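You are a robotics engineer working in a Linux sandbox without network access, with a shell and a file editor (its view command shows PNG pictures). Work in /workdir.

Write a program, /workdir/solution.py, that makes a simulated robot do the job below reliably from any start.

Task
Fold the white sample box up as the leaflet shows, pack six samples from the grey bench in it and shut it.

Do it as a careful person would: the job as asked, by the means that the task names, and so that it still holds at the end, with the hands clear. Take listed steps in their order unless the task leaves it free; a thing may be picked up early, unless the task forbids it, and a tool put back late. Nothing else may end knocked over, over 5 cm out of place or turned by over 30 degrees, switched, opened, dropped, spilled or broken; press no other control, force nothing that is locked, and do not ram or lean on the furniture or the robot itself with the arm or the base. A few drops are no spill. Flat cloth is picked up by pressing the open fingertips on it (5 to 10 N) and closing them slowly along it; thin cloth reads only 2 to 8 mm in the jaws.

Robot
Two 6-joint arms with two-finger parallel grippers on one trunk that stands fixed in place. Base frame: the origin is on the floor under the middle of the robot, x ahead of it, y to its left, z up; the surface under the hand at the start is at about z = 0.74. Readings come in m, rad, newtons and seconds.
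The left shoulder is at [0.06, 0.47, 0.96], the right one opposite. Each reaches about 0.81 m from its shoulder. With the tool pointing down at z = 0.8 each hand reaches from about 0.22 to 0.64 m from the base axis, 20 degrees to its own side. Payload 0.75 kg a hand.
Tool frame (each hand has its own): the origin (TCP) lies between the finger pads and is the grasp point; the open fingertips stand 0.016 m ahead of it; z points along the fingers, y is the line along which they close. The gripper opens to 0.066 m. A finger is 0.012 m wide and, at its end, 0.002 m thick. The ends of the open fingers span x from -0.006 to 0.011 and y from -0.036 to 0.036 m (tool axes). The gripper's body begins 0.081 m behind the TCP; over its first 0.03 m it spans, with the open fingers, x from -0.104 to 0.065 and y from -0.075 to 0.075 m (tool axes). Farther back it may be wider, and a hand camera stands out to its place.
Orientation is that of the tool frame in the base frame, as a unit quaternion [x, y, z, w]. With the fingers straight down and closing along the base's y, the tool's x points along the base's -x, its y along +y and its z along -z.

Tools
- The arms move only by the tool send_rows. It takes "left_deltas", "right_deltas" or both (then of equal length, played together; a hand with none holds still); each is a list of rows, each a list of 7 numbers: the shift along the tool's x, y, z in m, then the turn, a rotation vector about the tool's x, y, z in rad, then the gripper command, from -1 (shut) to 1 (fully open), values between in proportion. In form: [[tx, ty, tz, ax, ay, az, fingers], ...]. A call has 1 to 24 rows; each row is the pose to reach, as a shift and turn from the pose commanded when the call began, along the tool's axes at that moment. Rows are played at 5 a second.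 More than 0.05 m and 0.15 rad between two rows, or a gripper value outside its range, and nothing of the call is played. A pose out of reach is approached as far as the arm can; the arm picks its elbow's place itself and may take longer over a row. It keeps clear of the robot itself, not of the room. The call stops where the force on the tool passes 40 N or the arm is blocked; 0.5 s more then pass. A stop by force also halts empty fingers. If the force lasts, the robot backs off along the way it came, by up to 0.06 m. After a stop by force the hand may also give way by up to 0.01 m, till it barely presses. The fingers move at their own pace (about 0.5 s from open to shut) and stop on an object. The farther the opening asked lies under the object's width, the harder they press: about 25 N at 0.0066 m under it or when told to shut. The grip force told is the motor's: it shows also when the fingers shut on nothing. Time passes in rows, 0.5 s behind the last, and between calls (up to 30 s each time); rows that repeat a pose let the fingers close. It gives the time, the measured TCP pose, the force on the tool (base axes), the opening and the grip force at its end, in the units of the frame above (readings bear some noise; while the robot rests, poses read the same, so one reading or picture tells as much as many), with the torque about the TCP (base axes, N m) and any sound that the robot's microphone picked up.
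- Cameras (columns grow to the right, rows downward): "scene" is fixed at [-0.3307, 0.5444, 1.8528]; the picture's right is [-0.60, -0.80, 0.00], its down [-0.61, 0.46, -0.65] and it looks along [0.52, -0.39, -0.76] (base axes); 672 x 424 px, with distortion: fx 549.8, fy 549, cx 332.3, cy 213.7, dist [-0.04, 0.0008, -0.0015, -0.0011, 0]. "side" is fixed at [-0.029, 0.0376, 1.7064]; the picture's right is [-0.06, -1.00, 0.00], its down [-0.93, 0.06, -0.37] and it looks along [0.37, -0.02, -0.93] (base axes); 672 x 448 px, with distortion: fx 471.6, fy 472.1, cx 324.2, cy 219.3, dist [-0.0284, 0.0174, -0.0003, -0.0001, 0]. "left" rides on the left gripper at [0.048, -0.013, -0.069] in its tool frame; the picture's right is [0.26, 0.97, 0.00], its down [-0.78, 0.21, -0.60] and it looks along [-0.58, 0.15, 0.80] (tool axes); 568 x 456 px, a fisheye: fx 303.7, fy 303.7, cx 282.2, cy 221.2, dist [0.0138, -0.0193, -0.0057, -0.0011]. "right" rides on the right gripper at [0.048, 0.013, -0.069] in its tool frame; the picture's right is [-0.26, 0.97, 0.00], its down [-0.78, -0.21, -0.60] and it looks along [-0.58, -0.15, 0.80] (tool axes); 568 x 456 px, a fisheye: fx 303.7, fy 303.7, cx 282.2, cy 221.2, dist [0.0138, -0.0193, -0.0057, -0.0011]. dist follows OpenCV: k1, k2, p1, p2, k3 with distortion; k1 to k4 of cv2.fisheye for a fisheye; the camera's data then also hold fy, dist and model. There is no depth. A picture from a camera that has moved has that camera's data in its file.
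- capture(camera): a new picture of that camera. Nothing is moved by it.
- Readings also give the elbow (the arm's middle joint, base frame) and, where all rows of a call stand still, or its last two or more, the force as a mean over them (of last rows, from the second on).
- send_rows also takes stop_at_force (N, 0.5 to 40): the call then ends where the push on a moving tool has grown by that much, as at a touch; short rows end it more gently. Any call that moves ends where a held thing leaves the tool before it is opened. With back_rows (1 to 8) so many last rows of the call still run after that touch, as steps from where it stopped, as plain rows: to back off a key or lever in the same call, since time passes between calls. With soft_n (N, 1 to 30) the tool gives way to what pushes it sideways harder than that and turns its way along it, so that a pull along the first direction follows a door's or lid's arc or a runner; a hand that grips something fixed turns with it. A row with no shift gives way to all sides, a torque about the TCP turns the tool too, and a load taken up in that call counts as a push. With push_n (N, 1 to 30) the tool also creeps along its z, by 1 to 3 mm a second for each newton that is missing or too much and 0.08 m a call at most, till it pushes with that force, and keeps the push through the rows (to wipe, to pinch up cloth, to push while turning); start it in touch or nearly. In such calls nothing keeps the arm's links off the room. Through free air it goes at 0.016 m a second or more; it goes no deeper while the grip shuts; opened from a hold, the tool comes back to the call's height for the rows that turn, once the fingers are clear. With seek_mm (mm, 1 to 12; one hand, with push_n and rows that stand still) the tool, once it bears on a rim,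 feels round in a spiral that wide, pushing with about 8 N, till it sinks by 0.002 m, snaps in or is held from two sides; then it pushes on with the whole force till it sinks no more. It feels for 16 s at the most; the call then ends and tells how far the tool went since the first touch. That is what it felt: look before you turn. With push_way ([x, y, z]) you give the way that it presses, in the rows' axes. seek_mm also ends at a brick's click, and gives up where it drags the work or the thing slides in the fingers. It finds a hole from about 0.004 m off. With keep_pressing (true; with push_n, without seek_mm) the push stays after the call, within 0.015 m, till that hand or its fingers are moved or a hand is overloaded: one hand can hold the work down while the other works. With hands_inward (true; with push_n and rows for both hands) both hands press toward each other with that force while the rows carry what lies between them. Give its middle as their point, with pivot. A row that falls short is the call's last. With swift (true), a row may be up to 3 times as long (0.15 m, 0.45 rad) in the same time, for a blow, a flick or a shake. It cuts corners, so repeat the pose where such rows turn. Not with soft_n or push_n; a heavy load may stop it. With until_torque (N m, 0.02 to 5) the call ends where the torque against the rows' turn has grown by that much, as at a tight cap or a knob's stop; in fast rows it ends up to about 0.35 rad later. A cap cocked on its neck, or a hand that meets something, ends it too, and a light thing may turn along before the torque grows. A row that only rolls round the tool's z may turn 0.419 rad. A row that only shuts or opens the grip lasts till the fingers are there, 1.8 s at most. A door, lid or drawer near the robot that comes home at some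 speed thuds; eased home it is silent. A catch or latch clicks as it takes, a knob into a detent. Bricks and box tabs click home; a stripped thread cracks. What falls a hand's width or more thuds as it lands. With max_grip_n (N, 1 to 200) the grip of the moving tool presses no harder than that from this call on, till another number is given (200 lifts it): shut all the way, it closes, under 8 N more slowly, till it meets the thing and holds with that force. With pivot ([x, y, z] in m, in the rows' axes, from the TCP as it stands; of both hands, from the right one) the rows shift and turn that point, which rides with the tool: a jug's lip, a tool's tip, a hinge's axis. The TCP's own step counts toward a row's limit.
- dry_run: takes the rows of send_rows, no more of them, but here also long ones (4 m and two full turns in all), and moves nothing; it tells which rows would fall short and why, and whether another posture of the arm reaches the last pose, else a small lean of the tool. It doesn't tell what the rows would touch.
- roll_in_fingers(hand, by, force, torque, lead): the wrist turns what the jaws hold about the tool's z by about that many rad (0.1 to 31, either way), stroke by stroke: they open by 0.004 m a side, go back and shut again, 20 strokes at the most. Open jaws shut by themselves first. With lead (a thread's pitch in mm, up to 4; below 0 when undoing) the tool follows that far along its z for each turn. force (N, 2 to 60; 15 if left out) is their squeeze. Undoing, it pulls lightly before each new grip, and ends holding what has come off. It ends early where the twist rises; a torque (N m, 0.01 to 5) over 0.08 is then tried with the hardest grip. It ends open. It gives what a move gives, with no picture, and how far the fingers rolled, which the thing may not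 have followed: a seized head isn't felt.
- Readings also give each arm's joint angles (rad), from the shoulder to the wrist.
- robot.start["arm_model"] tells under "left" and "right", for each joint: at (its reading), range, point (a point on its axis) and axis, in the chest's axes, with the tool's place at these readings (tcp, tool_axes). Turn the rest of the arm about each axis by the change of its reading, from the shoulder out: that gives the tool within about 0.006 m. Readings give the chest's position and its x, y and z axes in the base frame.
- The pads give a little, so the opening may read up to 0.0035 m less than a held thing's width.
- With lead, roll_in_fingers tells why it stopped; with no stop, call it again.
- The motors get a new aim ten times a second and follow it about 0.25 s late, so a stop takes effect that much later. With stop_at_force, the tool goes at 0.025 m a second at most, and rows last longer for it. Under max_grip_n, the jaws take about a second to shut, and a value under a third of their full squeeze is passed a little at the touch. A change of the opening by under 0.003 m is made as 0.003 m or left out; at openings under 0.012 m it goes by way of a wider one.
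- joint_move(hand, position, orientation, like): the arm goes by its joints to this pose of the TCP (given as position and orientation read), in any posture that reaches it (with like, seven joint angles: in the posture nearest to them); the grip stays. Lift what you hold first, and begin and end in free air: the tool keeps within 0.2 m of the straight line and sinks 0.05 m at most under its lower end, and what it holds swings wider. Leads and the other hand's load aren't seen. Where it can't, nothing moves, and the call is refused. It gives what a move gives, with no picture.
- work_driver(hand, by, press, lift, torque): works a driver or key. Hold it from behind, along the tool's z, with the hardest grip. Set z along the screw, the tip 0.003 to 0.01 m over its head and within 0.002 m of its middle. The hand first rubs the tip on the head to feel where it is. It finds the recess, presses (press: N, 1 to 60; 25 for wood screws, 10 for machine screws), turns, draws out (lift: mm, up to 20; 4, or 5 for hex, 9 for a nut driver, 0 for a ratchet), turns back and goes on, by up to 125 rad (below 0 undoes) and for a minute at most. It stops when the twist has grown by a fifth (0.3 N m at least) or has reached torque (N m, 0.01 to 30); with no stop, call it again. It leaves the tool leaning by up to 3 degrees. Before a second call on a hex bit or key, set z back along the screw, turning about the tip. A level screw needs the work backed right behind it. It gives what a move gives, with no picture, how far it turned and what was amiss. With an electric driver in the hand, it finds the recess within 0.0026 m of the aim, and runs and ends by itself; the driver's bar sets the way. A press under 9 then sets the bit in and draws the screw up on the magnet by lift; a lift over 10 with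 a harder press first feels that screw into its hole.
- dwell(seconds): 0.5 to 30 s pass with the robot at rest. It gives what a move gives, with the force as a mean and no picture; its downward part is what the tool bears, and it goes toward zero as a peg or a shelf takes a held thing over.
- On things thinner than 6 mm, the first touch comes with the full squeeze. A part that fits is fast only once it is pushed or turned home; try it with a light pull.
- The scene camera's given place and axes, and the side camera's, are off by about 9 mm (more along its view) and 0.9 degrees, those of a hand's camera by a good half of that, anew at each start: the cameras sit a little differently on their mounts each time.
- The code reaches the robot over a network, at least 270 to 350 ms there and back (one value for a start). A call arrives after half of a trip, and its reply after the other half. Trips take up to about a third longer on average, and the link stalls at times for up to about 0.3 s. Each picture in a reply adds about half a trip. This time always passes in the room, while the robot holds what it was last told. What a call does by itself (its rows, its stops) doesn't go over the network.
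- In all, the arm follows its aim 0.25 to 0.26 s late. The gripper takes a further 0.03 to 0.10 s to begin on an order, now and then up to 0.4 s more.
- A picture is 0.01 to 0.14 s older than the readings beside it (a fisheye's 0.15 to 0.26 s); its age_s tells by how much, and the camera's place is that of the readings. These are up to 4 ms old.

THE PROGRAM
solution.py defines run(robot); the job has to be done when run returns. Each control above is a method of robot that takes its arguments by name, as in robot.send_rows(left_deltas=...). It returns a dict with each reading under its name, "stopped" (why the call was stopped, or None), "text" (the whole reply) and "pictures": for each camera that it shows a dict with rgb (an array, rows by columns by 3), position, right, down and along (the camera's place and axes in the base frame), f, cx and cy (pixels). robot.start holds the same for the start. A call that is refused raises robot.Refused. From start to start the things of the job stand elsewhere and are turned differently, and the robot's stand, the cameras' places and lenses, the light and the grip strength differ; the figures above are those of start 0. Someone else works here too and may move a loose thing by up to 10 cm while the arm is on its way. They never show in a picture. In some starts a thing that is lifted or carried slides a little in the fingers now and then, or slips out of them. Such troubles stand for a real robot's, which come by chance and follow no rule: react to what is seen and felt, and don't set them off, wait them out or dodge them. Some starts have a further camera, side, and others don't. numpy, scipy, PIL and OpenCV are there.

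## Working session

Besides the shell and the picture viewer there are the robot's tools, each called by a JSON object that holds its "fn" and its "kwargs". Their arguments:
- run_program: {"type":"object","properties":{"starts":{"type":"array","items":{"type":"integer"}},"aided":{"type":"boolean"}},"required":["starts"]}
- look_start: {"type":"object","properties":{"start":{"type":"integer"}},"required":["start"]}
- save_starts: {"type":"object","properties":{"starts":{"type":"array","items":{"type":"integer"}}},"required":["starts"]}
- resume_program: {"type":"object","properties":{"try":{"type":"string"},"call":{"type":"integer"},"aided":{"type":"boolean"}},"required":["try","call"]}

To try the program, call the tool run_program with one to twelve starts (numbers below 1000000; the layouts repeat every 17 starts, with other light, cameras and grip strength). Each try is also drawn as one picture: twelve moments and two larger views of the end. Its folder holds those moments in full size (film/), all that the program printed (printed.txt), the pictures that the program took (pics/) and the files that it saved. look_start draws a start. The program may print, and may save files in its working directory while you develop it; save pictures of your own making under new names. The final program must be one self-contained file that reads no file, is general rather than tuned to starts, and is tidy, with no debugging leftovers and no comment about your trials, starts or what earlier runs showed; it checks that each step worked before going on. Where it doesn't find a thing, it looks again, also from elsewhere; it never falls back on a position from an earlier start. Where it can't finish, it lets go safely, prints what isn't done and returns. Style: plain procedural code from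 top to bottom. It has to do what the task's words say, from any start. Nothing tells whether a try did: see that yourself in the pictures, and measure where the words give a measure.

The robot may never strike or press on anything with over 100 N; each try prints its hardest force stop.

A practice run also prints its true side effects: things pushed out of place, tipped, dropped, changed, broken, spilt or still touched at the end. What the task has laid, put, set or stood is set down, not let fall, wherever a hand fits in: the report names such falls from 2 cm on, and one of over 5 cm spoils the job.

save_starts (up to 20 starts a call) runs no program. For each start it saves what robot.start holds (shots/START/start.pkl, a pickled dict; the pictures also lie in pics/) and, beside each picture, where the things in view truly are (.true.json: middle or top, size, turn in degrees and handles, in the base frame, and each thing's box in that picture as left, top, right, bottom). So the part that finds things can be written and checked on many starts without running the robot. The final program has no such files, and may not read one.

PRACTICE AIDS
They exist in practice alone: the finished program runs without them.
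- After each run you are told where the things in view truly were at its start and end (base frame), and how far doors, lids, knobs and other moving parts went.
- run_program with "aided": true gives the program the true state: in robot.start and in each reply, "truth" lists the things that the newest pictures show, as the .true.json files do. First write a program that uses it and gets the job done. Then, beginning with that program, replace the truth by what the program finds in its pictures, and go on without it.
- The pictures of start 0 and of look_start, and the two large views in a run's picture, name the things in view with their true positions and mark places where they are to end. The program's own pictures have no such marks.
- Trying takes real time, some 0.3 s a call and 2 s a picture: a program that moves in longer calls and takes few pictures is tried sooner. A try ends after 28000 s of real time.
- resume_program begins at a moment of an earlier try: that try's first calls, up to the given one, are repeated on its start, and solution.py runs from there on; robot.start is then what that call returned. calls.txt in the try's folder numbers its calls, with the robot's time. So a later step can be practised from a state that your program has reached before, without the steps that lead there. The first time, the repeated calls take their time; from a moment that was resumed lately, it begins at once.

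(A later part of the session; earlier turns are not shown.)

```bash
cd /workdir && cat src/x_dev.py build.sh res.py sub.py pv.py off.py mont.py
```

```text
import pickle, sys, base64, zlib, time
np.set_printoptions(precision=1, suppress=True, linewidth=200)
LOG, TR, SHOWN, CKPT, CALLS, TRACE = [], {}, {}, {}, [0], []
RESUME = FROM = UNTIL = None
CHEAT = True
AB = {n: "".join(w[0] for w in n.split()) for n in NAMES}
fmt = lambda v, d=0: ",".join(f"{x:.{d}f}" for x in v)


def trace(s, loud=False):
    s = f"{S['reply']['clock']:.0f} {s}"
    TRACE.append(s)
    if loud:
        print(s)


def truth(reply=None):
    reply = reply or S["reply"]
    now = CALLS[0]
    for t in reply.get("truth", []):
        if t["name"].startswith("white sample box"):
            TR[t["name"][17:] or "base"] = dict(t, call=now)
    TR["samples"] = dict(all=[t for t in reply.get("truth", []) if t["name"] == "sample"])
    if all(TR.get(n, {}).get("call") == now for n in ("base", "lid")) and TR.get("back wall", {}).get("call") != now:
        b = TR["base"]
        d = (np.array(TR["lid"]["pivot"]) - b["centre"]) @ turn(Z, b["yaw"])
        TR["back wall"] = dict(now=np.degrees(np.arctan2(d[2], d[1] - 0.0815)), call=now)
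    return TR


def state():
    t = TR
    if "base" not in t:
        return ""
    b = t["base"]
    s = f"box {b['centre'][0]*1000:.0f},{b['centre'][1]*1000:.0f},{b['yaw']:.0f}" + (f" t{b['tilt']}" if b["tilt"] else "")
    if SHOWN.get("box") == s:
        s = ""
    else:
        SHOWN["box"] = s
    return s + "".join(f" {AB[n]}={v['now']:.0f}" for n, v in t.items() if n in FOLDS and abs(v["now"] - SHOWN.get(n, 0)) > 1.4 and not SHOWN.update({n: v["now"]}))


def caller():
    f = sys._getframe(2)
    names = []
    while f and len(names) < 2:
        if f.f_code.co_name not in ("play", "move", "note", "look", "squeeze", "_play", "<lambda>", "inspect", "wrapped", "carry_out"):
            names.append(f.f_code.co_name + (f":{f.f_lineno - f.f_code.co_firstlineno}" if not names else ""))
        f = f.f_back
    return names[0] if not names[0].startswith("travel") else "travel<" + names[1]


_note = note
def note(reply):
    _note(reply)
    truth(reply)
    for line in reply["text"].split("\n"):
        if line and not line.startswith(("left_", "right_", "chest", "clock", "left joints", "right joints", "stops so far")):
            trace("## " + line[:160])
    return reply


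_play = play
def play(paths, **options):
    who = caller()
    try:
        _play(paths, **options)
    finally:
        s, B, r = state(), inv(box_pose()), S["reply"]
        if not who.startswith("travel") or s or holding():
            for h in paths:
                tip = put(B @ where(h), TIP) * 1000
                s += f" |{h[0]} {fmt(tip)} lag {fmt(tip - put(B @ meant(h), TIP) * 1000)} w{r[h + '_width'] * 1000:.1f} g{r[h + '_grasp_force']:.0f} F{fmt(np.array(r[h + '_force']) @ B[:3, :3].T)}"
            if holding() and TR["samples"]["all"]:
                t = min(TR["samples"]["all"], key=lambda t: np.linalg.norm(t["centre"] - where("right")[:3, 3]))
                s += f" held {fmt((put(inv(where('right')), t['centre']) - TIP) * 1000)} t{t['tilt']}"
            trace(f"#{CALLS[0]} {who} {s}")


_picture = picture
def picture(name):
    reply = S["robot"].capture(camera=name)
    pic = prepare(name, reply["pictures"][name])
    truth(reply)
    seen = list(TR["samples"]["all"])
    if "truth" in reply and name != "scene":
        truth(S["robot"].capture(camera="scene"))
    S["pic"] = pic
    LOG.append(dict(pic={k: v for k, v in pic.items() if k not in ("grey", "rgb")}, x=S["x"].copy(), P=S["P"].astype(np.float32), mount=S["mount"], q=dict(S["q"]), who=caller(), call=CALLS[0],
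                    reply={k: v for k, v in S["reply"].items() if k not in ("pictures", "truth", "text")}, base=TR.get("base"), samples=seen, held=holding(),
                    folds={n: v["now"] for n, v in TR.items() if n in FOLDS and v["call"] >= CALLS[0] - 1}, png=cv2.imencode(".jpg", pic["rgb"], [1, 97])[1]))
    return pic


def inject(folds):
    b = TR["base"]
    S["x"][116:119] = np.radians(b["yaw"]), *b["centre"][:2]
    i = np.arange(116, 119)
    S["P"][i] = 0; S["P"][:, i] = 0; S["P"][i, i] = np.square([0.006, 0.0006, 0.0006])
    for n, a in folds.items():
        set_fold(n, a, 0.6)


_look = look
def look(camera, unsure=()):
    x0, P0, failed, t0 = S["x"].copy(), S["P"].copy(), "", time.process_time()
    try:
        _look(camera, unsure)
    except Setback:
        failed = " FAILED"
        if not CHEAT:
            trace(f"look {camera} {caller()} FAILED", True)
            raise
    e = LOG[-1]
    e.update(unsure=list(unsure), after=S["x"].copy(), look=True)
    if "base" in TR:
        b, f, x = TR["base"], fold_angles(), S["x"][SLOT["box"]]
        d, dyaw = (x[3:5] - b["centre"][:2]) * 1000, np.degrees(x[2]) - b["yaw"]
        d -= S.get("offset", 0)
        wrong = {n: a for n, a in e["folds"].items() if abs(f[n] - a) > (4 if n in SIDES + LID + FRONT[:1] else 8)}
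        big = bool(failed or wrong or abs(dyaw) > 1.6 or abs(d).max() > (4 if "offset" in S else 25))
        trace(f"#{CALLS[0]} look {camera} {caller()}{failed} err {fmt(d)},{dyaw:.1f} " + " ".join(f"{AB[n]}{f[n]:.0f}/{a:.0f}" for n, a in wrong.items()) + " FIX" * (big and CHEAT) + f" {time.process_time() - t0:.1f}s" + state())
        if big and CHEAT:
            S["fixes"] = S.get("fixes", 0) + 1
            S["x"], S["P"] = x0, P0
            inject(e["folds"])
            S["x"][117:119] += S.get("offset", 0) * MM
            r = match_box(S["pic"])
            if r["good"].sum() > 25:
                accept(r)
    return S["pic"]


def packed_in(pic):
    inside = [t for t in LOG[-1]["samples"] if (abs(put(inv(box_pose()), t["centre"])[:2]) < [0.095, 0.08]).all()]
    trace("packed " + " ".join(fmt(put(inv(box_pose()), t["centre"]) * 1000) for t in inside))
    return [frame(p=np.array(t["centre"]) - 0.009 * Z) for t in inside]


class Counting:
    def __init__(self, robot):
        self.robot, self.start, self.Refused = robot, robot.start, robot.Refused

    def __getattr__(self, name):
        def call(**kw):
            CALLS[0] += 1
            return getattr(self.robot, name)(**kw)
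        return call


def checkpoint(label):
    keep = {k: v for k, v in S.items() if k not in ("robot", "pic")}
    keep["reply"] = {k: v for k, v in S["reply"].items() if k != "pictures"}
    CKPT[label] = (CALLS[0], pickle.dumps(keep), pickle.dumps(TR))


class Done(BaseException):
    pass


def staged(step):
    def wrapped(again):
        if not again:
            checkpoint(step.__name__)
            if step.__name__ == UNTIL:
                raise Done
        trace(f"== {step.__name__} {again}")
        fixes = S.get("fixes", 0)
        try:
            step(again)
        except (Setback, S["robot"].Refused) as trouble:
            trace(f"{step.__name__} SETBACK {str(trouble)[:90]}", True)
            if again + 1 >= GIVE_UP:
                raise Done
            raise
        if step.__name__ == "survey" and "base" in TR:
            S["offset"] = (S["x"][117:119] - TR["base"]["centre"][:2]) * 1000
        trace(f"{step.__name__} ok" + (f" ({S['fixes'] - fixes} fixes)" if S.get("fixes", 0) > fixes else ""), True)
    wrapped.__name__ = step.__name__
    return wrapped


GIVE_UP = 3
_begin, _run = begin, run
def begin(robot):
    if not RESUME:
        return _begin(robot)
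    CALLS[0], saved, tr = pickle.loads(zlib.decompress(base64.b64decode(RESUME)))
    S.update(pickle.loads(saved), robot=robot)
    TR.update(pickle.loads(tr))


def run(robot):
    global STEPS
    names = [step.__name__ for _, step, _ in STEPS]
    STEPS = [(a, staged(globals()[step.__name__]), c) for a, step, c in STEPS[names.index(FROM) if FROM else 0:]]
    try:
        _run(Counting(robot))
    except Done:
        pass
    finally:
        checkpoint("end")
        open("trace.txt", "w").write("\n".join(TRACE) + "\n")
        pickle.dump(LOG, open("log.pkl", "wb"))
        pickle.dump(CKPT, open("ckpt.pkl", "wb"))
#!/bin/bash
cd /workdir; cat src/[a-w]*_*.py src/x_dev.py ${1:-exp.py} > solution.py; python3 -m py_compile solution.py
# python3 res.py RUN START STEP [UNTIL]: build solution.py that resumes at that step
import sys,glob,pickle,base64,zlib,subprocess
subprocess.run(['./build.sh'])
d=glob.glob(f'runs/{int(sys.argv[1]):03d}_start{sys.argv[2]}')[0]
c=pickle.load(open(d+'/ckpt.pkl','rb'))[sys.argv[3]]
open('solution.py','a').write(f'\n\nFROM = "{sys.argv[3]}"\nUNTIL = {repr((sys.argv+[None])[4])}\nRESUME = "{base64.b64encode(zlib.compress(pickle.dumps(c))).decode()}"\n')
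print('try',d[5:],'call',c[0])
def sub(p,a,b,n=1):
    p='/workdir/src/'+p+'.py' if '/' not in p and '.' not in p else p
    s=open(p).read(); assert s.count(a)>=1,(p,a); open(p,'w').write(s.replace(a,b) if n==0 else s.replace(a,b,n))
def cut(p,a,b,new):
    p='/workdir/src/'+p+'.py' if '/' not in p and '.' not in p else p
    s=open(p).read(); i=s.index(a); j=s.index(b,i+1) if b else len(s); open(p,'w').write(s[:i]+new+s[j:])
# offline perception helpers: load(run,start) -> list of picture records; draw(pic,x)
import glob,pickle,sys,time
exec(''.join(open(f).read() for f in sorted(glob.glob('/workdir/src/[a-c]*_*.py'))))
np.set_printoptions(precision=1,suppress=True,linewidth=200)
AB={n:''.join(w[0] for w in n.split()) for n in NAMES}
def load(run,start):
    L=pickle.load(open(f'/workdir/runs/{run:03d}_start{start}/log.pkl','rb')); out=[]; last=None
    for e in L:
        if 'r' in e: last=e
        elif 'pic' in e and (last or 'reply' in e): out.append(dict(e,last=last))
    return out
def setup(e):
    S.update(x=e['x'].copy(),P=e['P'].copy(),mount=e['mount'],q=dict(e['q'] if 'q' in e else e['last']['q']),reply=e['reply'] if 'reply' in e else e['last']['r'])
    return prepare(e['pic']['camera'],e['pic'])
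def true(e):
    t={x['name'][17:] or 'base':x for x in e['truth'] or [] if x['name'].startswith('white sample box')}
    return t.get('base'),{n:v['now'] for n,v in t.items() if n in FOLDS}
def draw(pic,x,label='',k=1,mask=False):
    im=cv2.resize((255*(pic['rgb'][...,::-1]/255.)**0.8).astype(np.uint8),None,fx=k,fy=k,interpolation=cv2.INTER_CUBIC)
    ed=box_edges(pic,x)
    if len(ed[0]):
        miss,c=nearest_edges(pic,ed,3)
        for p,m,cc,l in zip(ed[0],miss,c,ed[4]):
            col=((255,128,0) if l else (0,255,0)) if cc>FAINT and abs(m)<1.2 else ((255,0,255) if l else (0,0,255))
            cv2.circle(im,tuple(np.round(((p+.5)*k-.5)*16).astype(int)),20,col,-1,cv2.LINE_AA,4)
    if mask:
        eye=eye_of(pic,x)[0]; g=GRID[::3,::3].reshape(-1,2); g=np.c_[g,np.full(len(g),BENCH)]; g=g[hidden(pic,eye[:3,3],g)]
        for p in project(pic,eye,g):
            if np.isfinite(p).all(): cv2.circle(im,tuple((p*k).astype(int)),1,(0,200,255),-1)
    cv2.putText(im,label,(3,14),0,0.5,(0,255,255),1)
    return im
def sheet(ims,cols,scale=1.0):
    from mont import montage
    montage(ims,cols,scale,out='/workdir/tmp/a.png',labels=['']*len(ims))
# offline kinematic check against a perfectly tracking fake robot: python3 off.py LAYOUT [FROM_STEP] [UNTIL_STEP]
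import glob,pickle,sys,json
from scipy.spatial import cKDTree
exec(''.join(open(f).read() for f in sorted(glob.glob('/workdir/src/[a-w]*_*.py'))))
def boxpts(x,y,z,d=10):
    g=[np.linspace(a,b,max(2,int((b-a)/d)+1)) for a,b in (x,y,z)]
    return np.stack(np.meshgrid(*g),-1).reshape(-1,3)
BODYP=np.r_[boxpts((-22,22),(-75,75),(-103,-76)),boxpts((-104,-60),(-22,22),(-125,-85)),boxpts((-60,30),(-30,30),(-200,-103),15),boxpts((38,65),(-22,22),(-80,-59))]*MM
def fingers(w):
    P=[]
    for z in np.linspace(8,-76,15):
        d=16-z; hx=min(28,5+d*0.34); t=min(28,1.5+d*0.45)
        P+=[(3.5*(d<30)+sx*hx,s*(w*500+y),z) for s in(-1,1) for sx in(-1,0,1) for y in (d*0.087,t)]
    return np.array(P)*MM
W={}
def caller():
    f=sys._getframe(2); n=[]
    while f and len(n)<2:
        if f.f_code.co_name not in ('play','move','squeeze'): n.append(f.f_code.co_name+f':{f.f_lineno-f.f_code.co_firstlineno}')
        f=f.f_back
    return '<'.join(n)
class Fake:
    Refused=KeyError
    def __init__(s,n):
        s.start=pickle.load(open(f'/workdir/shots/{n}/start.pkl','rb')); s.t=0
    def reply(s):
        r={'stopped':None,'text':'','clock':s.t,'heard':'click'}
        for h in HANDS:
            q=S['goal'][h]; r[h+'_joint angles']=np.insert(q,2,0); r[h+'_position']=told(h,q)[:3,3]; o=S['opening'][h]
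            r[h+'_width']=o if o>0 else S['w0']; r[h+'_grasp_force']=20*(o==0)
        return r
    def send_rows(s,**k):
        s.t+=max(len(k.get(h+'_deltas',[])) for h in HANDS)*.2+.9
        return s.reply()
    def joint_move(s,**k): return s.reply()
def low(k,v,extra=''):
    if v<W.get(k,(9,))[0]: W[k]=(v,extra)
def cloud(h,T,w): return put(T,np.r_[BODYP,fingers(w)])
_play=play
def play(paths,**o):
    who=caller(); W.clear()
    if not who.startswith('travel'): S['w0']={'pick':.045,'put_in':.045,'set_down':.045,'bend_in_air':.002,'wings_in':.002}.get(who.split(':')[0],.009)
    for h,path in paths.items():
        oh=HANDS[h=='left']; tree=cKDTree(cloud(oh,meant(oh),S['opening'][oh])); w=S['opening'][h]; q=S['goal'][h]
        fr=panel_frames(box_pose(),fold_angles())
        bp=cKDTree(np.concatenate([put(fr[n],RIM_PLACE[RIM_PANEL==i]) for i,n in enumerate(NAMES)]))
        for T,op,wr in path:
            w=w if op is None else op; q=solve(h,T,q); qq=q+GIVE*SIGN[h]*[wr@twists(F)[:,:3]@ax for F,ax in zip(chain(h,q),AXES)]; j=np.minimum(qq-LOW,HIGH-qq)
            low('slack',j.min(),f'{h[0]}{j.argmin()+1}'); low('miss',-np.linalg.norm(true_tool(h,q)[:3,3]-T[:3,3]),h[0])
            low('pitch',abs(q[4]),h[0]); low('room',body_gap(T),h[0]); low('easel',leaflet_gap(T),h[0]); low('box',bp.query(put(T,BODYP))[0].min(),h[0])
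            if len(paths)==1: low('hands',tree.query(cloud(h,T,w))[0].min())
            if who.startswith('travel'): low('fing',bp.query(put(T,fingers(w)))[0].min(),h[0])
    lim=dict(pitch=0.2,slack=0.08,miss=-0.001,room=0.01,easel=0.0,box=0.01,hands=0.02,fing=0.004)
    bad=' '.join(f"{k} {v*(1 if k in('slack','pitch') else 1000):.{2 if k in('slack','pitch') else 0}f}{e}" for k,(v,e) in W.items() if v<lim[k])
    if bad: print('  ',who,bad)
    return _play(paths,**o)
picture=look=lambda *a:None
settle=find_box=lambda *a,**k:None
fit=accept=prepare=lambda *a,**k:None
PACKED=[]
def packed_in(pic): return PACKED
_put=put_in
def put_in(grip,x,y): _put(grip,x,y); PACKED.append(frame(p=on_box(x,y,3)))
def samples_in(pic): return [T for T in SAMPLES]
_pick=pick
def pick(sample,grip):
    r=_pick(sample,grip); SAMPLES[:]=merge(SAMPLES,[sample])[:-1]; return r
_park=park
def park(*a):
    p=_park(*a)
    if p is not None: SAMPLES.append(p)
    return p
if __name__=='__main__':
  for n in map(int,sys.argv[1].split(',')):
    r=Fake(n); begin(r); S['w0']=0.009
    for h in HANDS: S['aim'][h]=told(h,S['q'][h])
    T={}; SAMPLES=[]; PACKED.clear()
    for f in glob.glob(f'/workdir/shots/{n}/pics/*.true.json'):
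        t=json.load(open(f)); t=t if isinstance(t,list) else t['things']
        T.update({x['name']:x for x in t}); SAMPLES=merge(SAMPLES,[frame(turn(Z,x['yaw']),[*x['centre'][:2],BENCH]) for x in t if x['name']=='sample'])
    b=T['white sample box']; set_box(frame(turn(Z,b['yaw']),b['centre']),0,0)
    for _,step,_ in STEPS:
        if step.__name__==(sys.argv+[None])[2]: break
        if step.__name__=='clear_bench' and len(SAMPLES)<6: continue
        try: step(0)
        except Setback as e: print('  SETBACK',e)
        print(n,step.__name__,f'{r.t:.0f}s')
    else: stand_back()
import sys,cv2,numpy as np,glob,os
def montage(files,cols=3,scale=1.0,out='tmp/a.png',gamma=1.0,labels=None):
    ims=[]
    for i,f in enumerate(files):
        im=cv2.imread(f) if isinstance(f,str) else f
        if gamma!=1: im=(255*(im/255.)**gamma).astype(np.uint8)
        im=cv2.resize(im,None,fx=scale,fy=scale,interpolation=cv2.INTER_AREA if scale<1 else cv2.INTER_CUBIC)
        lab=labels[i] if labels else (os.path.basename(f)[:-4] if isinstance(f,str) else '')
        cv2.putText(im,lab,(3,14),0,0.5,(0,255,255),1)
        ims.append(im)
    H=max(i.shape[0] for i in ims);W=max(i.shape[1] for i in ims)
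    ims=[cv2.copyMakeBorder(i,0,H-i.shape[0],0,W-i.shape[1],cv2.BORDER_CONSTANT) for i in ims]
    while len(ims)%cols: ims.append(ims[0]*0)
    cv2.imwrite(out,np.vstack([np.hstack(ims[r:r+cols]) for r in range(0,len(ims),cols)]))
if __name__=='__main__':
    run=glob.glob(f'runs/{int(sys.argv[1]):03d}_*')[0]
    cols=int(sys.argv[2]);scale=float(sys.argv[3]);gamma=float(sys.argv[4])
    files=[]
    for p in sys.argv[5:]:
        files+=sorted(glob.glob(f'{run}/pics/{p}*.png')) or sorted(glob.glob(f'{run}/{p}*.png'))
    montage(files,cols,scale,gamma=gamma)
```

```bash
cd /workdir && ./build.sh && echo ok
```

```text
ok
```

{"fn": "run_program", "kwargs": {"starts": [7,2,14,8], "aided": true}}

```text
start 7: the program ran to its end; ended at 755 s after 389 calls; force stops 4, the hardest at 41 N; side effects: sample box roll is still touched; sample box left back ear is still touched; picture: runs/066_start7/film.png
truly, at the start (base frame, m): white sample box middle [0.389, 0.145, 0.741], turned 8.0 degrees; sample middle [0.488, -0.149, 0.749], turned -88.0 degrees; white sample box inside top [0.389, 0.146, 0.743], turned 8.0 degrees; sample middle [0.519, -0.224, 0.749], turned -82.0 degrees; sample middle [0.422, -0.239, 0.749], turned -78.0 degrees; sample middle [0.321, -0.248, 0.749], turned -67.0 degrees; sample middle [0.405, -0.112, 0.749], turned -96.0 degrees; sample middle [0.318, -0.102, 0.749], turned -119.0 degrees; white sample box front wall middle [0.403, 0.041, 0.741], turned to -0.0 degrees (shut 90.0, open 0.0); white sample box left front ear middle [0.285, 0.023, 0.741], turned to -0.0 degrees (shut 90.0, open 0.0); white sample box wall top middle [0.406, 0.016, 0.741], turned to -0.0 degrees (shut 90.0, open 0.0); white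 sample box inner wall middle [0.41, -0.01, 0.741], turned to 0.0 degrees (shut 90.0, open 0.0); white sample box left side middle [0.271, 0.129, 0.741], turned to 0.0 degrees (shut 90.0, open 0.0); white sample box right front ear middle [0.521, 0.054, 0.741], turned to -0.0 degrees (shut 90.0, open 0.0); white sample box back wall middle [0.375, 0.248, 0.741], turned to -0.0 degrees (shut 90.0, open 0.0); white sample box right side middle [0.507, 0.16, 0.741], turned to 0.0 degrees (shut 90.0, open 0.0)
truly, at the end (base frame, m): white sample box middle [0.421, -0.068, 0.741], turned -1.0 degrees; sample middle [0.593, -0.373, 0.749], turned -179.0 degrees; white sample box inside top [0.421, -0.066, 0.743], turned -1.0 degrees; sample middle [0.511, -0.372, 0.749], turned -178.0 degrees; sample middle [0.431, -0.371, 0.749], turned 179.0 degrees; sample middle [0.353, -0.37, 0.749], turned -179.0 degrees; sample middle [0.593, -0.292, 0.749], turned 179.0 degrees; sample middle [0.511, -0.293, 0.749], turned -179.0 degrees; white sample box wall top middle [0.419, -0.146, 0.786], turned to 92.4 degrees (shut 90.0, open 0.0); white sample box left back ear middle [0.304, 0.025, 0.765], turned to -61.7 degrees (shut 90.0, open 0.0); white sample box front wall middle [0.419, -0.15, 0.764], turned to 89.5 degrees (shut 90.0, open 0.0); white sample box inner wall middle [0.419, -0.143, 0.764], turned to 86.6 degrees (shut 90.0, open 0.0); white sample box left side middle [0.325, -0.066, 0.764], turned to 91.7 degrees (shut 90.0, open 0.0); white sample box left lid wing middle [0.315, 0.14, 0.742], turned to 1.3 degrees (shut 90.0, open 0.0); white sample box right side middle [0.517, -0.07, 0.764], turned to 90.1 degrees (shut 90.0, open 0.0); white sample box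 back wall middle [0.422, 0.036, 0.742], turned to 0.1 degrees (shut 90.0, open 0.0)
truly, parts that move: white sample box front wall turns from 90 (shut) to 0 (open) degrees: -0 at the start, -0 to 90.7 on the way, 89.5 at the end; white sample box left front ear turns from 90 (shut) to 0 (open) degrees: -0 at the start, -78.9 to 149.1 on the way, 89.6 at the end; white sample box wall top turns from 90 (shut) to 0 (open) degrees: -0 at the start, -2.2 to 98.4 on the way, 92.4 at the end; white sample box inner wall turns from 90 (shut) to 0 (open) degrees: 0 at the start, -1.9 to 109.8 on the way, 86.6 at the end; white sample box left side turns from 90 (shut) to 0 (open) degrees: 0 at the start, 0 to 161.2 on the way, 91.7 at the end; white sample box right front ear turns from 90 (shut) to 0 (open) degrees: -0 at the start, -78.9 to 142.8 on the way, 89.6 at the end; white sample box back wall turns from 90 (shut) to 0 (open) degrees: -0 at the start, -0.3 to 13.2 on the way, 0.1 at the end; white sample box right side turns from 90 (shut) to 0 (open) degrees: 0 at the start, 0 to 160.9 on the way, 90.1 at the end
39 survey ok
163 clear_bench ok
245 start_sides SETBACK the near side stayed flat
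Setback: the near side stayed flat
299 start_sides ok (1 fixes)
374 fold_sides ok (1 fixes)
470 fold_front_ears ok
499 fold_front SETBACK the front wall stayed flat
Setback: the front wall stayed flat
578 fold_front SETBACK stopped in row 3 (right hand): the force on the tool passed its limit at 41 N (the reading
Setback: stopped in row 3 (right hand): the force on the tool passed its limit at 41 N (the readings are from after the stop); the commanded pose is now the measured one
656 fold_front ok (2 fixes)
667 fold_back_ears SETBACK stopped in row 6 (left hand): the force on the tool passed its limit at 41 N (the readings
Setback: stopped in row 6 (left hand): the force on the tool passed its limit at 41 N (the readings are from after the stop); the commanded pose is now the measured one
711 fold_back_ears SETBACK stopped in row 6 (left hand): the force on the tool passed its limit at 40 N (the readings
Setback: stopped in row 6 (left hand): the force on the tool passed its limit at 40 N (the readings are from after the stop); the commanded pose is now the measured one
755 fold_back_ears SETBACK stopped in row 6 (left hand): the force on the tool passed its limit at 40 N (the readings

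start 2: the program ran to its end; ended at 633 s after 289 calls; force stops 3, the hardest at 49 N; side effects: sample box is still touched; picture: runs/066_start2/film.png
truly, at the start (base frame, m): white sample box middle [0.465, 0.236, 0.741], turned 31.0 degrees; sample middle [0.601, -0.061, 0.749], turned -93.0 degrees; white sample box inside top [0.464, 0.238, 0.743], turned 31.0 degrees; sample middle [0.499, -0.082, 0.749], turned -85.0 degrees; sample middle [0.413, -0.07, 0.749], turned -60.0 degrees; sample middle [0.527, -0.165, 0.749], turned -94.0 degrees; sample middle [0.531, 0.02, 0.749], turned -68.0 degrees; sample middle [0.394, 0.012, 0.749], turned -81.0 degrees; white sample box left side middle [0.363, 0.175, 0.741], turned to 0.0 degrees (shut 90.0, open 0.0); white sample box left front ear middle [0.417, 0.084, 0.741], turned to -0.0 degrees (shut 90.0, open 0.0); white sample box left back ear middle [0.31, 0.265, 0.741], turned to 0.0 degrees (shut 90.0, open 0.0); white sample box front wall middle [0.518, 0.147, 0.741], turned to -0.0 degrees (shut 90.0, open 0.0); white sample box back wall middle [0.412, 0.326, 0.741], turned to -0.0 degrees (shut 90.0, open 0.0); white sample box wall top middle [0.532, 0.125, 0.741], turned to -0.0 degrees (shut 90.0, open 0.0); white sample box inner wall middle [0.545, 0.103, 0.741], turned to 0.0 degrees (shut 90.0, open 0.0); white sample box left lid wing middle [0.266, 0.358, 0.741], turned to 0.0 degrees (shut 90.0, open 0.0)
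truly, at the end (base frame, m): white sample box middle [0.335, -0.38, 0.76], turned 4.0 degrees; sample middle [0.59, -0.376, 0.749], turned -179.0 degrees; white sample box inside top [0.334, -0.378, 0.761], turned 4.0 degrees; sample middle [0.51, -0.376, 0.749], turned 180.0 degrees; sample middle [0.431, -0.374, 0.749], turned 180.0 degrees; sample middle [0.59, -0.296, 0.749], turned 179.0 degrees; sample middle [0.511, -0.295, 0.749], turned 180.0 degrees; white sample box lid middle [0.321, -0.178, 0.749], turned to -0.8 degrees (shut 90.0, open 0.0); white sample box lid flap middle [0.315, -0.084, 0.742], turned to 3.7 degrees (shut 90.0, open 0.0); white sample box front wall middle [0.341, -0.476, 0.777], turned to 49.1 degrees (shut 90.0, open 0.0); white sample box left side middle [0.238, -0.386, 0.781], turned to 90.1 degrees (shut 90.0, open 0.0); white sample box inner wall middle [0.34, -0.473, 0.816], turned to 30.9 degrees (shut 90.0, open 0.0); white sample box left front ear middle [0.272, -0.464, 0.781], turned to 87.2 degrees (shut 90.0, open 0.0); white sample box right side middle [0.431, -0.374, 0.783], turned to 90.1 degrees (shut 90.0, open 0.0); white sample box right front ear middle [0.407, -0.455, 0.783], turned to 87.2 degrees (shut 90.0, open 0.0); white sample box wall top middle [0.341, -0.49, 0.797], turned to 55.9 degrees (shut 90.0, open 0.0)
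truly, parts that move: white sample box left side turns from 90 (shut) to 0 (open) degrees: 0 at the start, 0 to 161.1 on the way, 90.1 at the end; white sample box left front ear turns from 90 (shut) to 0 (open) degrees: -0 at the start, -78.9 to 148.9 on the way, 87.2 at the end; white sample box left back ear turns from 90 (shut) to 0 (open) degrees: 0 at the start, -78.9 to 0.7 on the way, -43.6 at the end; white sample box front wall turns from 90 (shut) to 0 (open) degrees: -0 at the start, -0 to 90.8 on the way, 49.1 at the end; white sample box back wall turns from 90 (shut) to 0 (open) degrees: -0 at the start, -4.3 to 11.2 on the way, -4.3 at the end; white sample box wall top turns from 90 (shut) to 0 (open) degrees: -0 at the start, -0 to 98.5 on the way, 55.9 at the end; white sample box inner wall turns from 90 (shut) to 0 (open) degrees: 0 at the start, -1.8 to 62.5 on the way, 30.9 at the end; white sample box left lid wing turns from 90 (shut) to 0 (open) degrees: 0 at the start, 0 to 1.3 on the way, 1.2 at the end
43 survey ok (1 fixes)
175 clear_bench ok
312 start_sides ok
390 fold_sides ok
458 fold_front_ears ok
508 fold_front SETBACK stopped in row 4 (right hand): the force on the tool passed its limit at 40 N (the reading
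Setback: stopped in row 4 (right hand): the force on the tool passed its limit at 40 N (the readings are from after the stop); the commanded pose is now the measured one
589 fold_front SETBACK stopped in row 3 (left hand): the force on the tool passed its limit at 40 N (the readings
Setback: stopped in row 3 (left hand): the force on the tool passed its limit at 40 N (the readings are from after the stop); the commanded pose is now the measured one
633 fold_front SETBACK stopped in row 4 (right hand): the force on the tool passed its limit at 49 N (the reading

start 14: the program ran to its end; ended at 726 s after 346 calls; force stops 0; side effects: sample box front is still touched; sample box inner is still touched; picture: runs/066_start14/film.png
truly, at the start (base frame, m): white sample box middle [0.397, 0.266, 0.741], turned -19.0 degrees; sample middle [0.526, -0.139, 0.749], turned -102.0 degrees; white sample box inside top [0.398, 0.268, 0.743], turned -19.0 degrees; sample middle [0.428, -0.007, 0.749], turned -59.0 degrees; sample middle [0.309, -0.021, 0.749], turned -87.0 degrees; sample middle [0.302, -0.117, 0.749], turned -92.0 degrees; sample middle [0.535, 0.058, 0.749], turned -55.0 degrees; sample middle [0.405, -0.09, 0.749], turned -89.0 degrees; white sample box back wall middle [0.432, 0.365, 0.741], turned to -0.0 degrees (shut 90.0, open 0.0); white sample box right back ear middle [0.544, 0.325, 0.741], turned to 0.0 degrees (shut 90.0, open 0.0); white sample box right side middle [0.51, 0.227, 0.741], turned to 0.0 degrees (shut 90.0, open 0.0); white sample box lid middle [0.464, 0.458, 0.741], turned to 0.0 degrees (shut 90.0, open 0.0); white sample box right lid wing middle [0.568, 0.425, 0.741], turned to 0.0 degrees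 (shut 90.0, open 0.0); white sample box left back ear middle [0.319, 0.403, 0.741], turned to 0.0 degrees (shut 90.0, open 0.0); white sample box left side middle [0.285, 0.305, 0.741], turned to 0.0 degrees (shut 90.0, open 0.0); white sample box front wall middle [0.363, 0.168, 0.741], turned to -0.0 degrees (shut 90.0, open 0.0)
truly, at the end (base frame, m): white sample box middle [0.427, -0.052, 0.741], turned 0.0 degrees; sample middle [0.592, -0.38, 0.749], turned 179.0 degrees; white sample box inside top [0.427, -0.05, 0.743], turned 0.0 degrees; sample middle [0.512, -0.379, 0.749], turned 178.0 degrees; sample middle [0.433, -0.38, 0.749], turned 179.0 degrees; sample middle [0.353, -0.376, 0.749], turned -180.0 degrees; sample middle [0.595, -0.299, 0.749], turned 0.0 degrees; sample middle [0.513, -0.299, 0.749], turned 180.0 degrees; white sample box inner wall middle [0.426, -0.116, 0.766], turned to 54.1 degrees (shut 90.0, open 0.0); white sample box front wall middle [0.426, -0.133, 0.764], turned to 90.5 degrees (shut 90.0, open 0.0); white sample box wall top middle [0.426, -0.129, 0.786], turned to 97.3 degrees (shut 90.0, open 0.0); white sample box back wall middle [0.427, 0.053, 0.742], turned to 0.0 degrees (shut 90.0, open 0.0); white sample box right front ear middle [0.494, -0.13, 0.764], turned to 90.0 degrees (shut 90.0, open 0.0); white sample box left front ear middle [0.358, -0.129, 0.764], turned to 90.0 degrees (shut 90.0, open 0.0); white sample box right side middle [0.523, -0.052, 0.764], turned to 90.1 degrees (shut 90.0, open 0.0); white sample box left side middle [0.33, -0.051, 0.764], turned to 90.1 degrees (shut 90.0, open 0.0)
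truly, parts that move: white sample box back wall turns from 90 (shut) to 0 (open) degrees: -0 at the start, -0 to 12 on the way, 0 at the end; white sample box right back ear turns from 90 (shut) to 0 (open) degrees: 0 at the start, -78.9 to 0.8 on the way, -42.8 at the end; white sample box right side turns from 90 (shut) to 0 (open) degrees: 0 at the start, 0 to 160.9 on the way, 90.1 at the end; white sample box lid turns from 90 (shut) to 0 (open) degrees: 0 at the start, -0.2 to 0 on the way, -0 at the end; white sample box right lid wing turns from 90 (shut) to 0 (open) degrees: 0 at the start, 0 to 1.5 on the way, 1.3 at the end; white sample box left back ear turns from 90 (shut) to 0 (open) degrees: 0 at the start, -78.9 to 0.9 on the way, -43.6 at the end; white sample box left side turns from 90 (shut) to 0 (open) degrees: 0 at the start, 0 to 161.2 on the way, 90.1 at the end; white sample box front wall turns from 90 (shut) to 0 (open) degrees: -0 at the start, -0 to 90.5 on the way, 90.5 at the end
42 survey ok
236 clear_bench ok
411 start_sides ok (1 fixes)
488 fold_sides ok
556 fold_front_ears ok (1 fixes)
585 fold_front SETBACK the front wall stayed flat
Setback: the front wall stayed flat
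646 fold_front SETBACK the front wall stayed flat
Setback: the front wall stayed flat
725 fold_front SETBACK row 1 steps farther than a row can; nothing moved

start 8: the program ran to its end; ended at 651 s after 313 calls; force stops 1, the hardest at 40 N; side effects: sample box is still touched; sample box front is still touched; sample box inner is still touched; picture: runs/066_start8/film.png
truly, at the start (base frame, m): white sample box middle [0.353, 0.279, 0.741], turned 10.0 degrees; sample middle [0.495, 0.026, 0.749], turned -123.0 degrees; white sample box inside top [0.353, 0.28, 0.743], turned 10.0 degrees; sample middle [0.385, 0.016, 0.749], turned -77.0 degrees; sample middle [0.284, -0.064, 0.749], turned -131.0 degrees; sample middle [0.587, -0.02, 0.749], turned -92.0 degrees; sample middle [0.471, -0.121, 0.749], turned -79.0 degrees; sample middle [0.283, 0.018, 0.749], turned -91.0 degrees; white sample box front wall middle [0.371, 0.176, 0.741], turned to -0.0 degrees (shut 90.0, open 0.0); white sample box wall top middle [0.376, 0.151, 0.741], turned to -0.0 degrees (shut 90.0, open 0.0); white sample box inner wall middle [0.38, 0.126, 0.741], turned to 0.0 degrees (shut 90.0, open 0.0); white sample box left front ear middle [0.255, 0.153, 0.741], turned to -0.0 degrees (shut 90.0, open 0.0); white sample box right front ear middle [0.489, 0.194, 0.741], turned to -0.0 degrees (shut 90.0, open 0.0); white sample box left side middle [0.236, 0.258, 0.741], turned to 0.0 degrees (shut 90.0, open 0.0); white sample box right side middle [0.471, 0.3, 0.741], turned to 0.0 degrees (shut 90.0, open 0.0); white sample box back wall middle [0.335, 0.381, 0.741], turned to -0.0 degrees (shut 90.0, open 0.0)
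truly, at the end (base frame, m): white sample box middle [0.423, -0.065, 0.741], turned 0.0 degrees; sample middle [0.588, -0.38, 0.749], turned -178.0 degrees; white sample box inside top [0.423, -0.064, 0.743], turned 0.0 degrees; sample middle [0.508, -0.38, 0.749], turned 179.0 degrees; sample middle [0.427, -0.38, 0.749], turned 178.0 degrees; sample middle [0.348, -0.376, 0.749], turned 178.0 degrees; sample middle [0.588, -0.304, 0.749], turned 179.0 degrees; sample middle [0.509, -0.301, 0.749], turned 179.0 degrees; white sample box wall top middle [0.422, -0.143, 0.786], turned to 97.3 degrees (shut 90.0, open 0.0); white sample box inner wall middle [0.423, -0.123, 0.771], turned to 33.4 degrees (shut 90.0, open 0.0); white sample box front wall middle [0.422, -0.147, 0.764], turned to 90.2 degrees (shut 90.0, open 0.0); white sample box back wall middle [0.424, 0.039, 0.742], turned to 0.0 degrees (shut 90.0, open 0.0); white sample box right front ear middle [0.49, -0.144, 0.764], turned to 89.7 degrees (shut 90.0, open 0.0); white sample box left front ear middle [0.354, -0.143, 0.764], turned to 89.7 degrees (shut 90.0, open 0.0); white sample box left side middle [0.326, -0.065, 0.764], turned to 90.0 degrees (shut 90.0, open 0.0); white sample box right side middle [0.52, -0.066, 0.764], turned to 90.0 degrees (shut 90.0, open 0.0)
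truly, parts that move: white sample box front wall turns from 90 (shut) to 0 (open) degrees: -0 at the start, -0 to 90.7 on the way, 90.2 at the end; white sample box wall top turns from 90 (shut) to 0 (open) degrees: -0 at the start, -2.3 to 98.6 on the way, 97.3 at the end; white sample box inner wall turns from 90 (shut) to 0 (open) degrees: 0 at the start, -1.9 to 34.9 on the way, 33.4 at the end; white sample box left front ear turns from 90 (shut) to 0 (open) degrees: -0 at the start, -78.9 to 147.7 on the way, 89.7 at the end; white sample box right front ear turns from 90 (shut) to 0 (open) degrees: -0 at the start, -78.4 to 145 on the way, 89.7 at the end; white sample box left side turns from 90 (shut) to 0 (open) degrees: 0 at the start, 0 to 161.2 on the way, 90 at the end; white sample box right side turns from 90 (shut) to 0 (open) degrees: 0 at the start, 0 to 160.7 on the way, 90 at the end; white sample box back wall turns from 90 (shut) to 0 (open) degrees: -0 at the start, -0.5 to 11.6 on the way, 0 at the end
42 survey ok
192 clear_bench ok
334 start_sides ok (1 fixes)
410 fold_sides ok
476 fold_front_ears ok (1 fixes)
525 fold_front SETBACK stopped in row 4 (right hand): the force on the tool passed its limit at 40 N (the reading
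Setback: stopped in row 4 (right hand): the force on the tool passed its limit at 40 N (the readings are from after the stop); the commanded pose is now the measured one
598 fold_front SETBACK row 1 steps farther than a row can; nothing moved
Setback: row 1 steps farther than a row can; nothing moved
650 fold_front SETBACK row 1 steps farther than a row can; nothing moved
```

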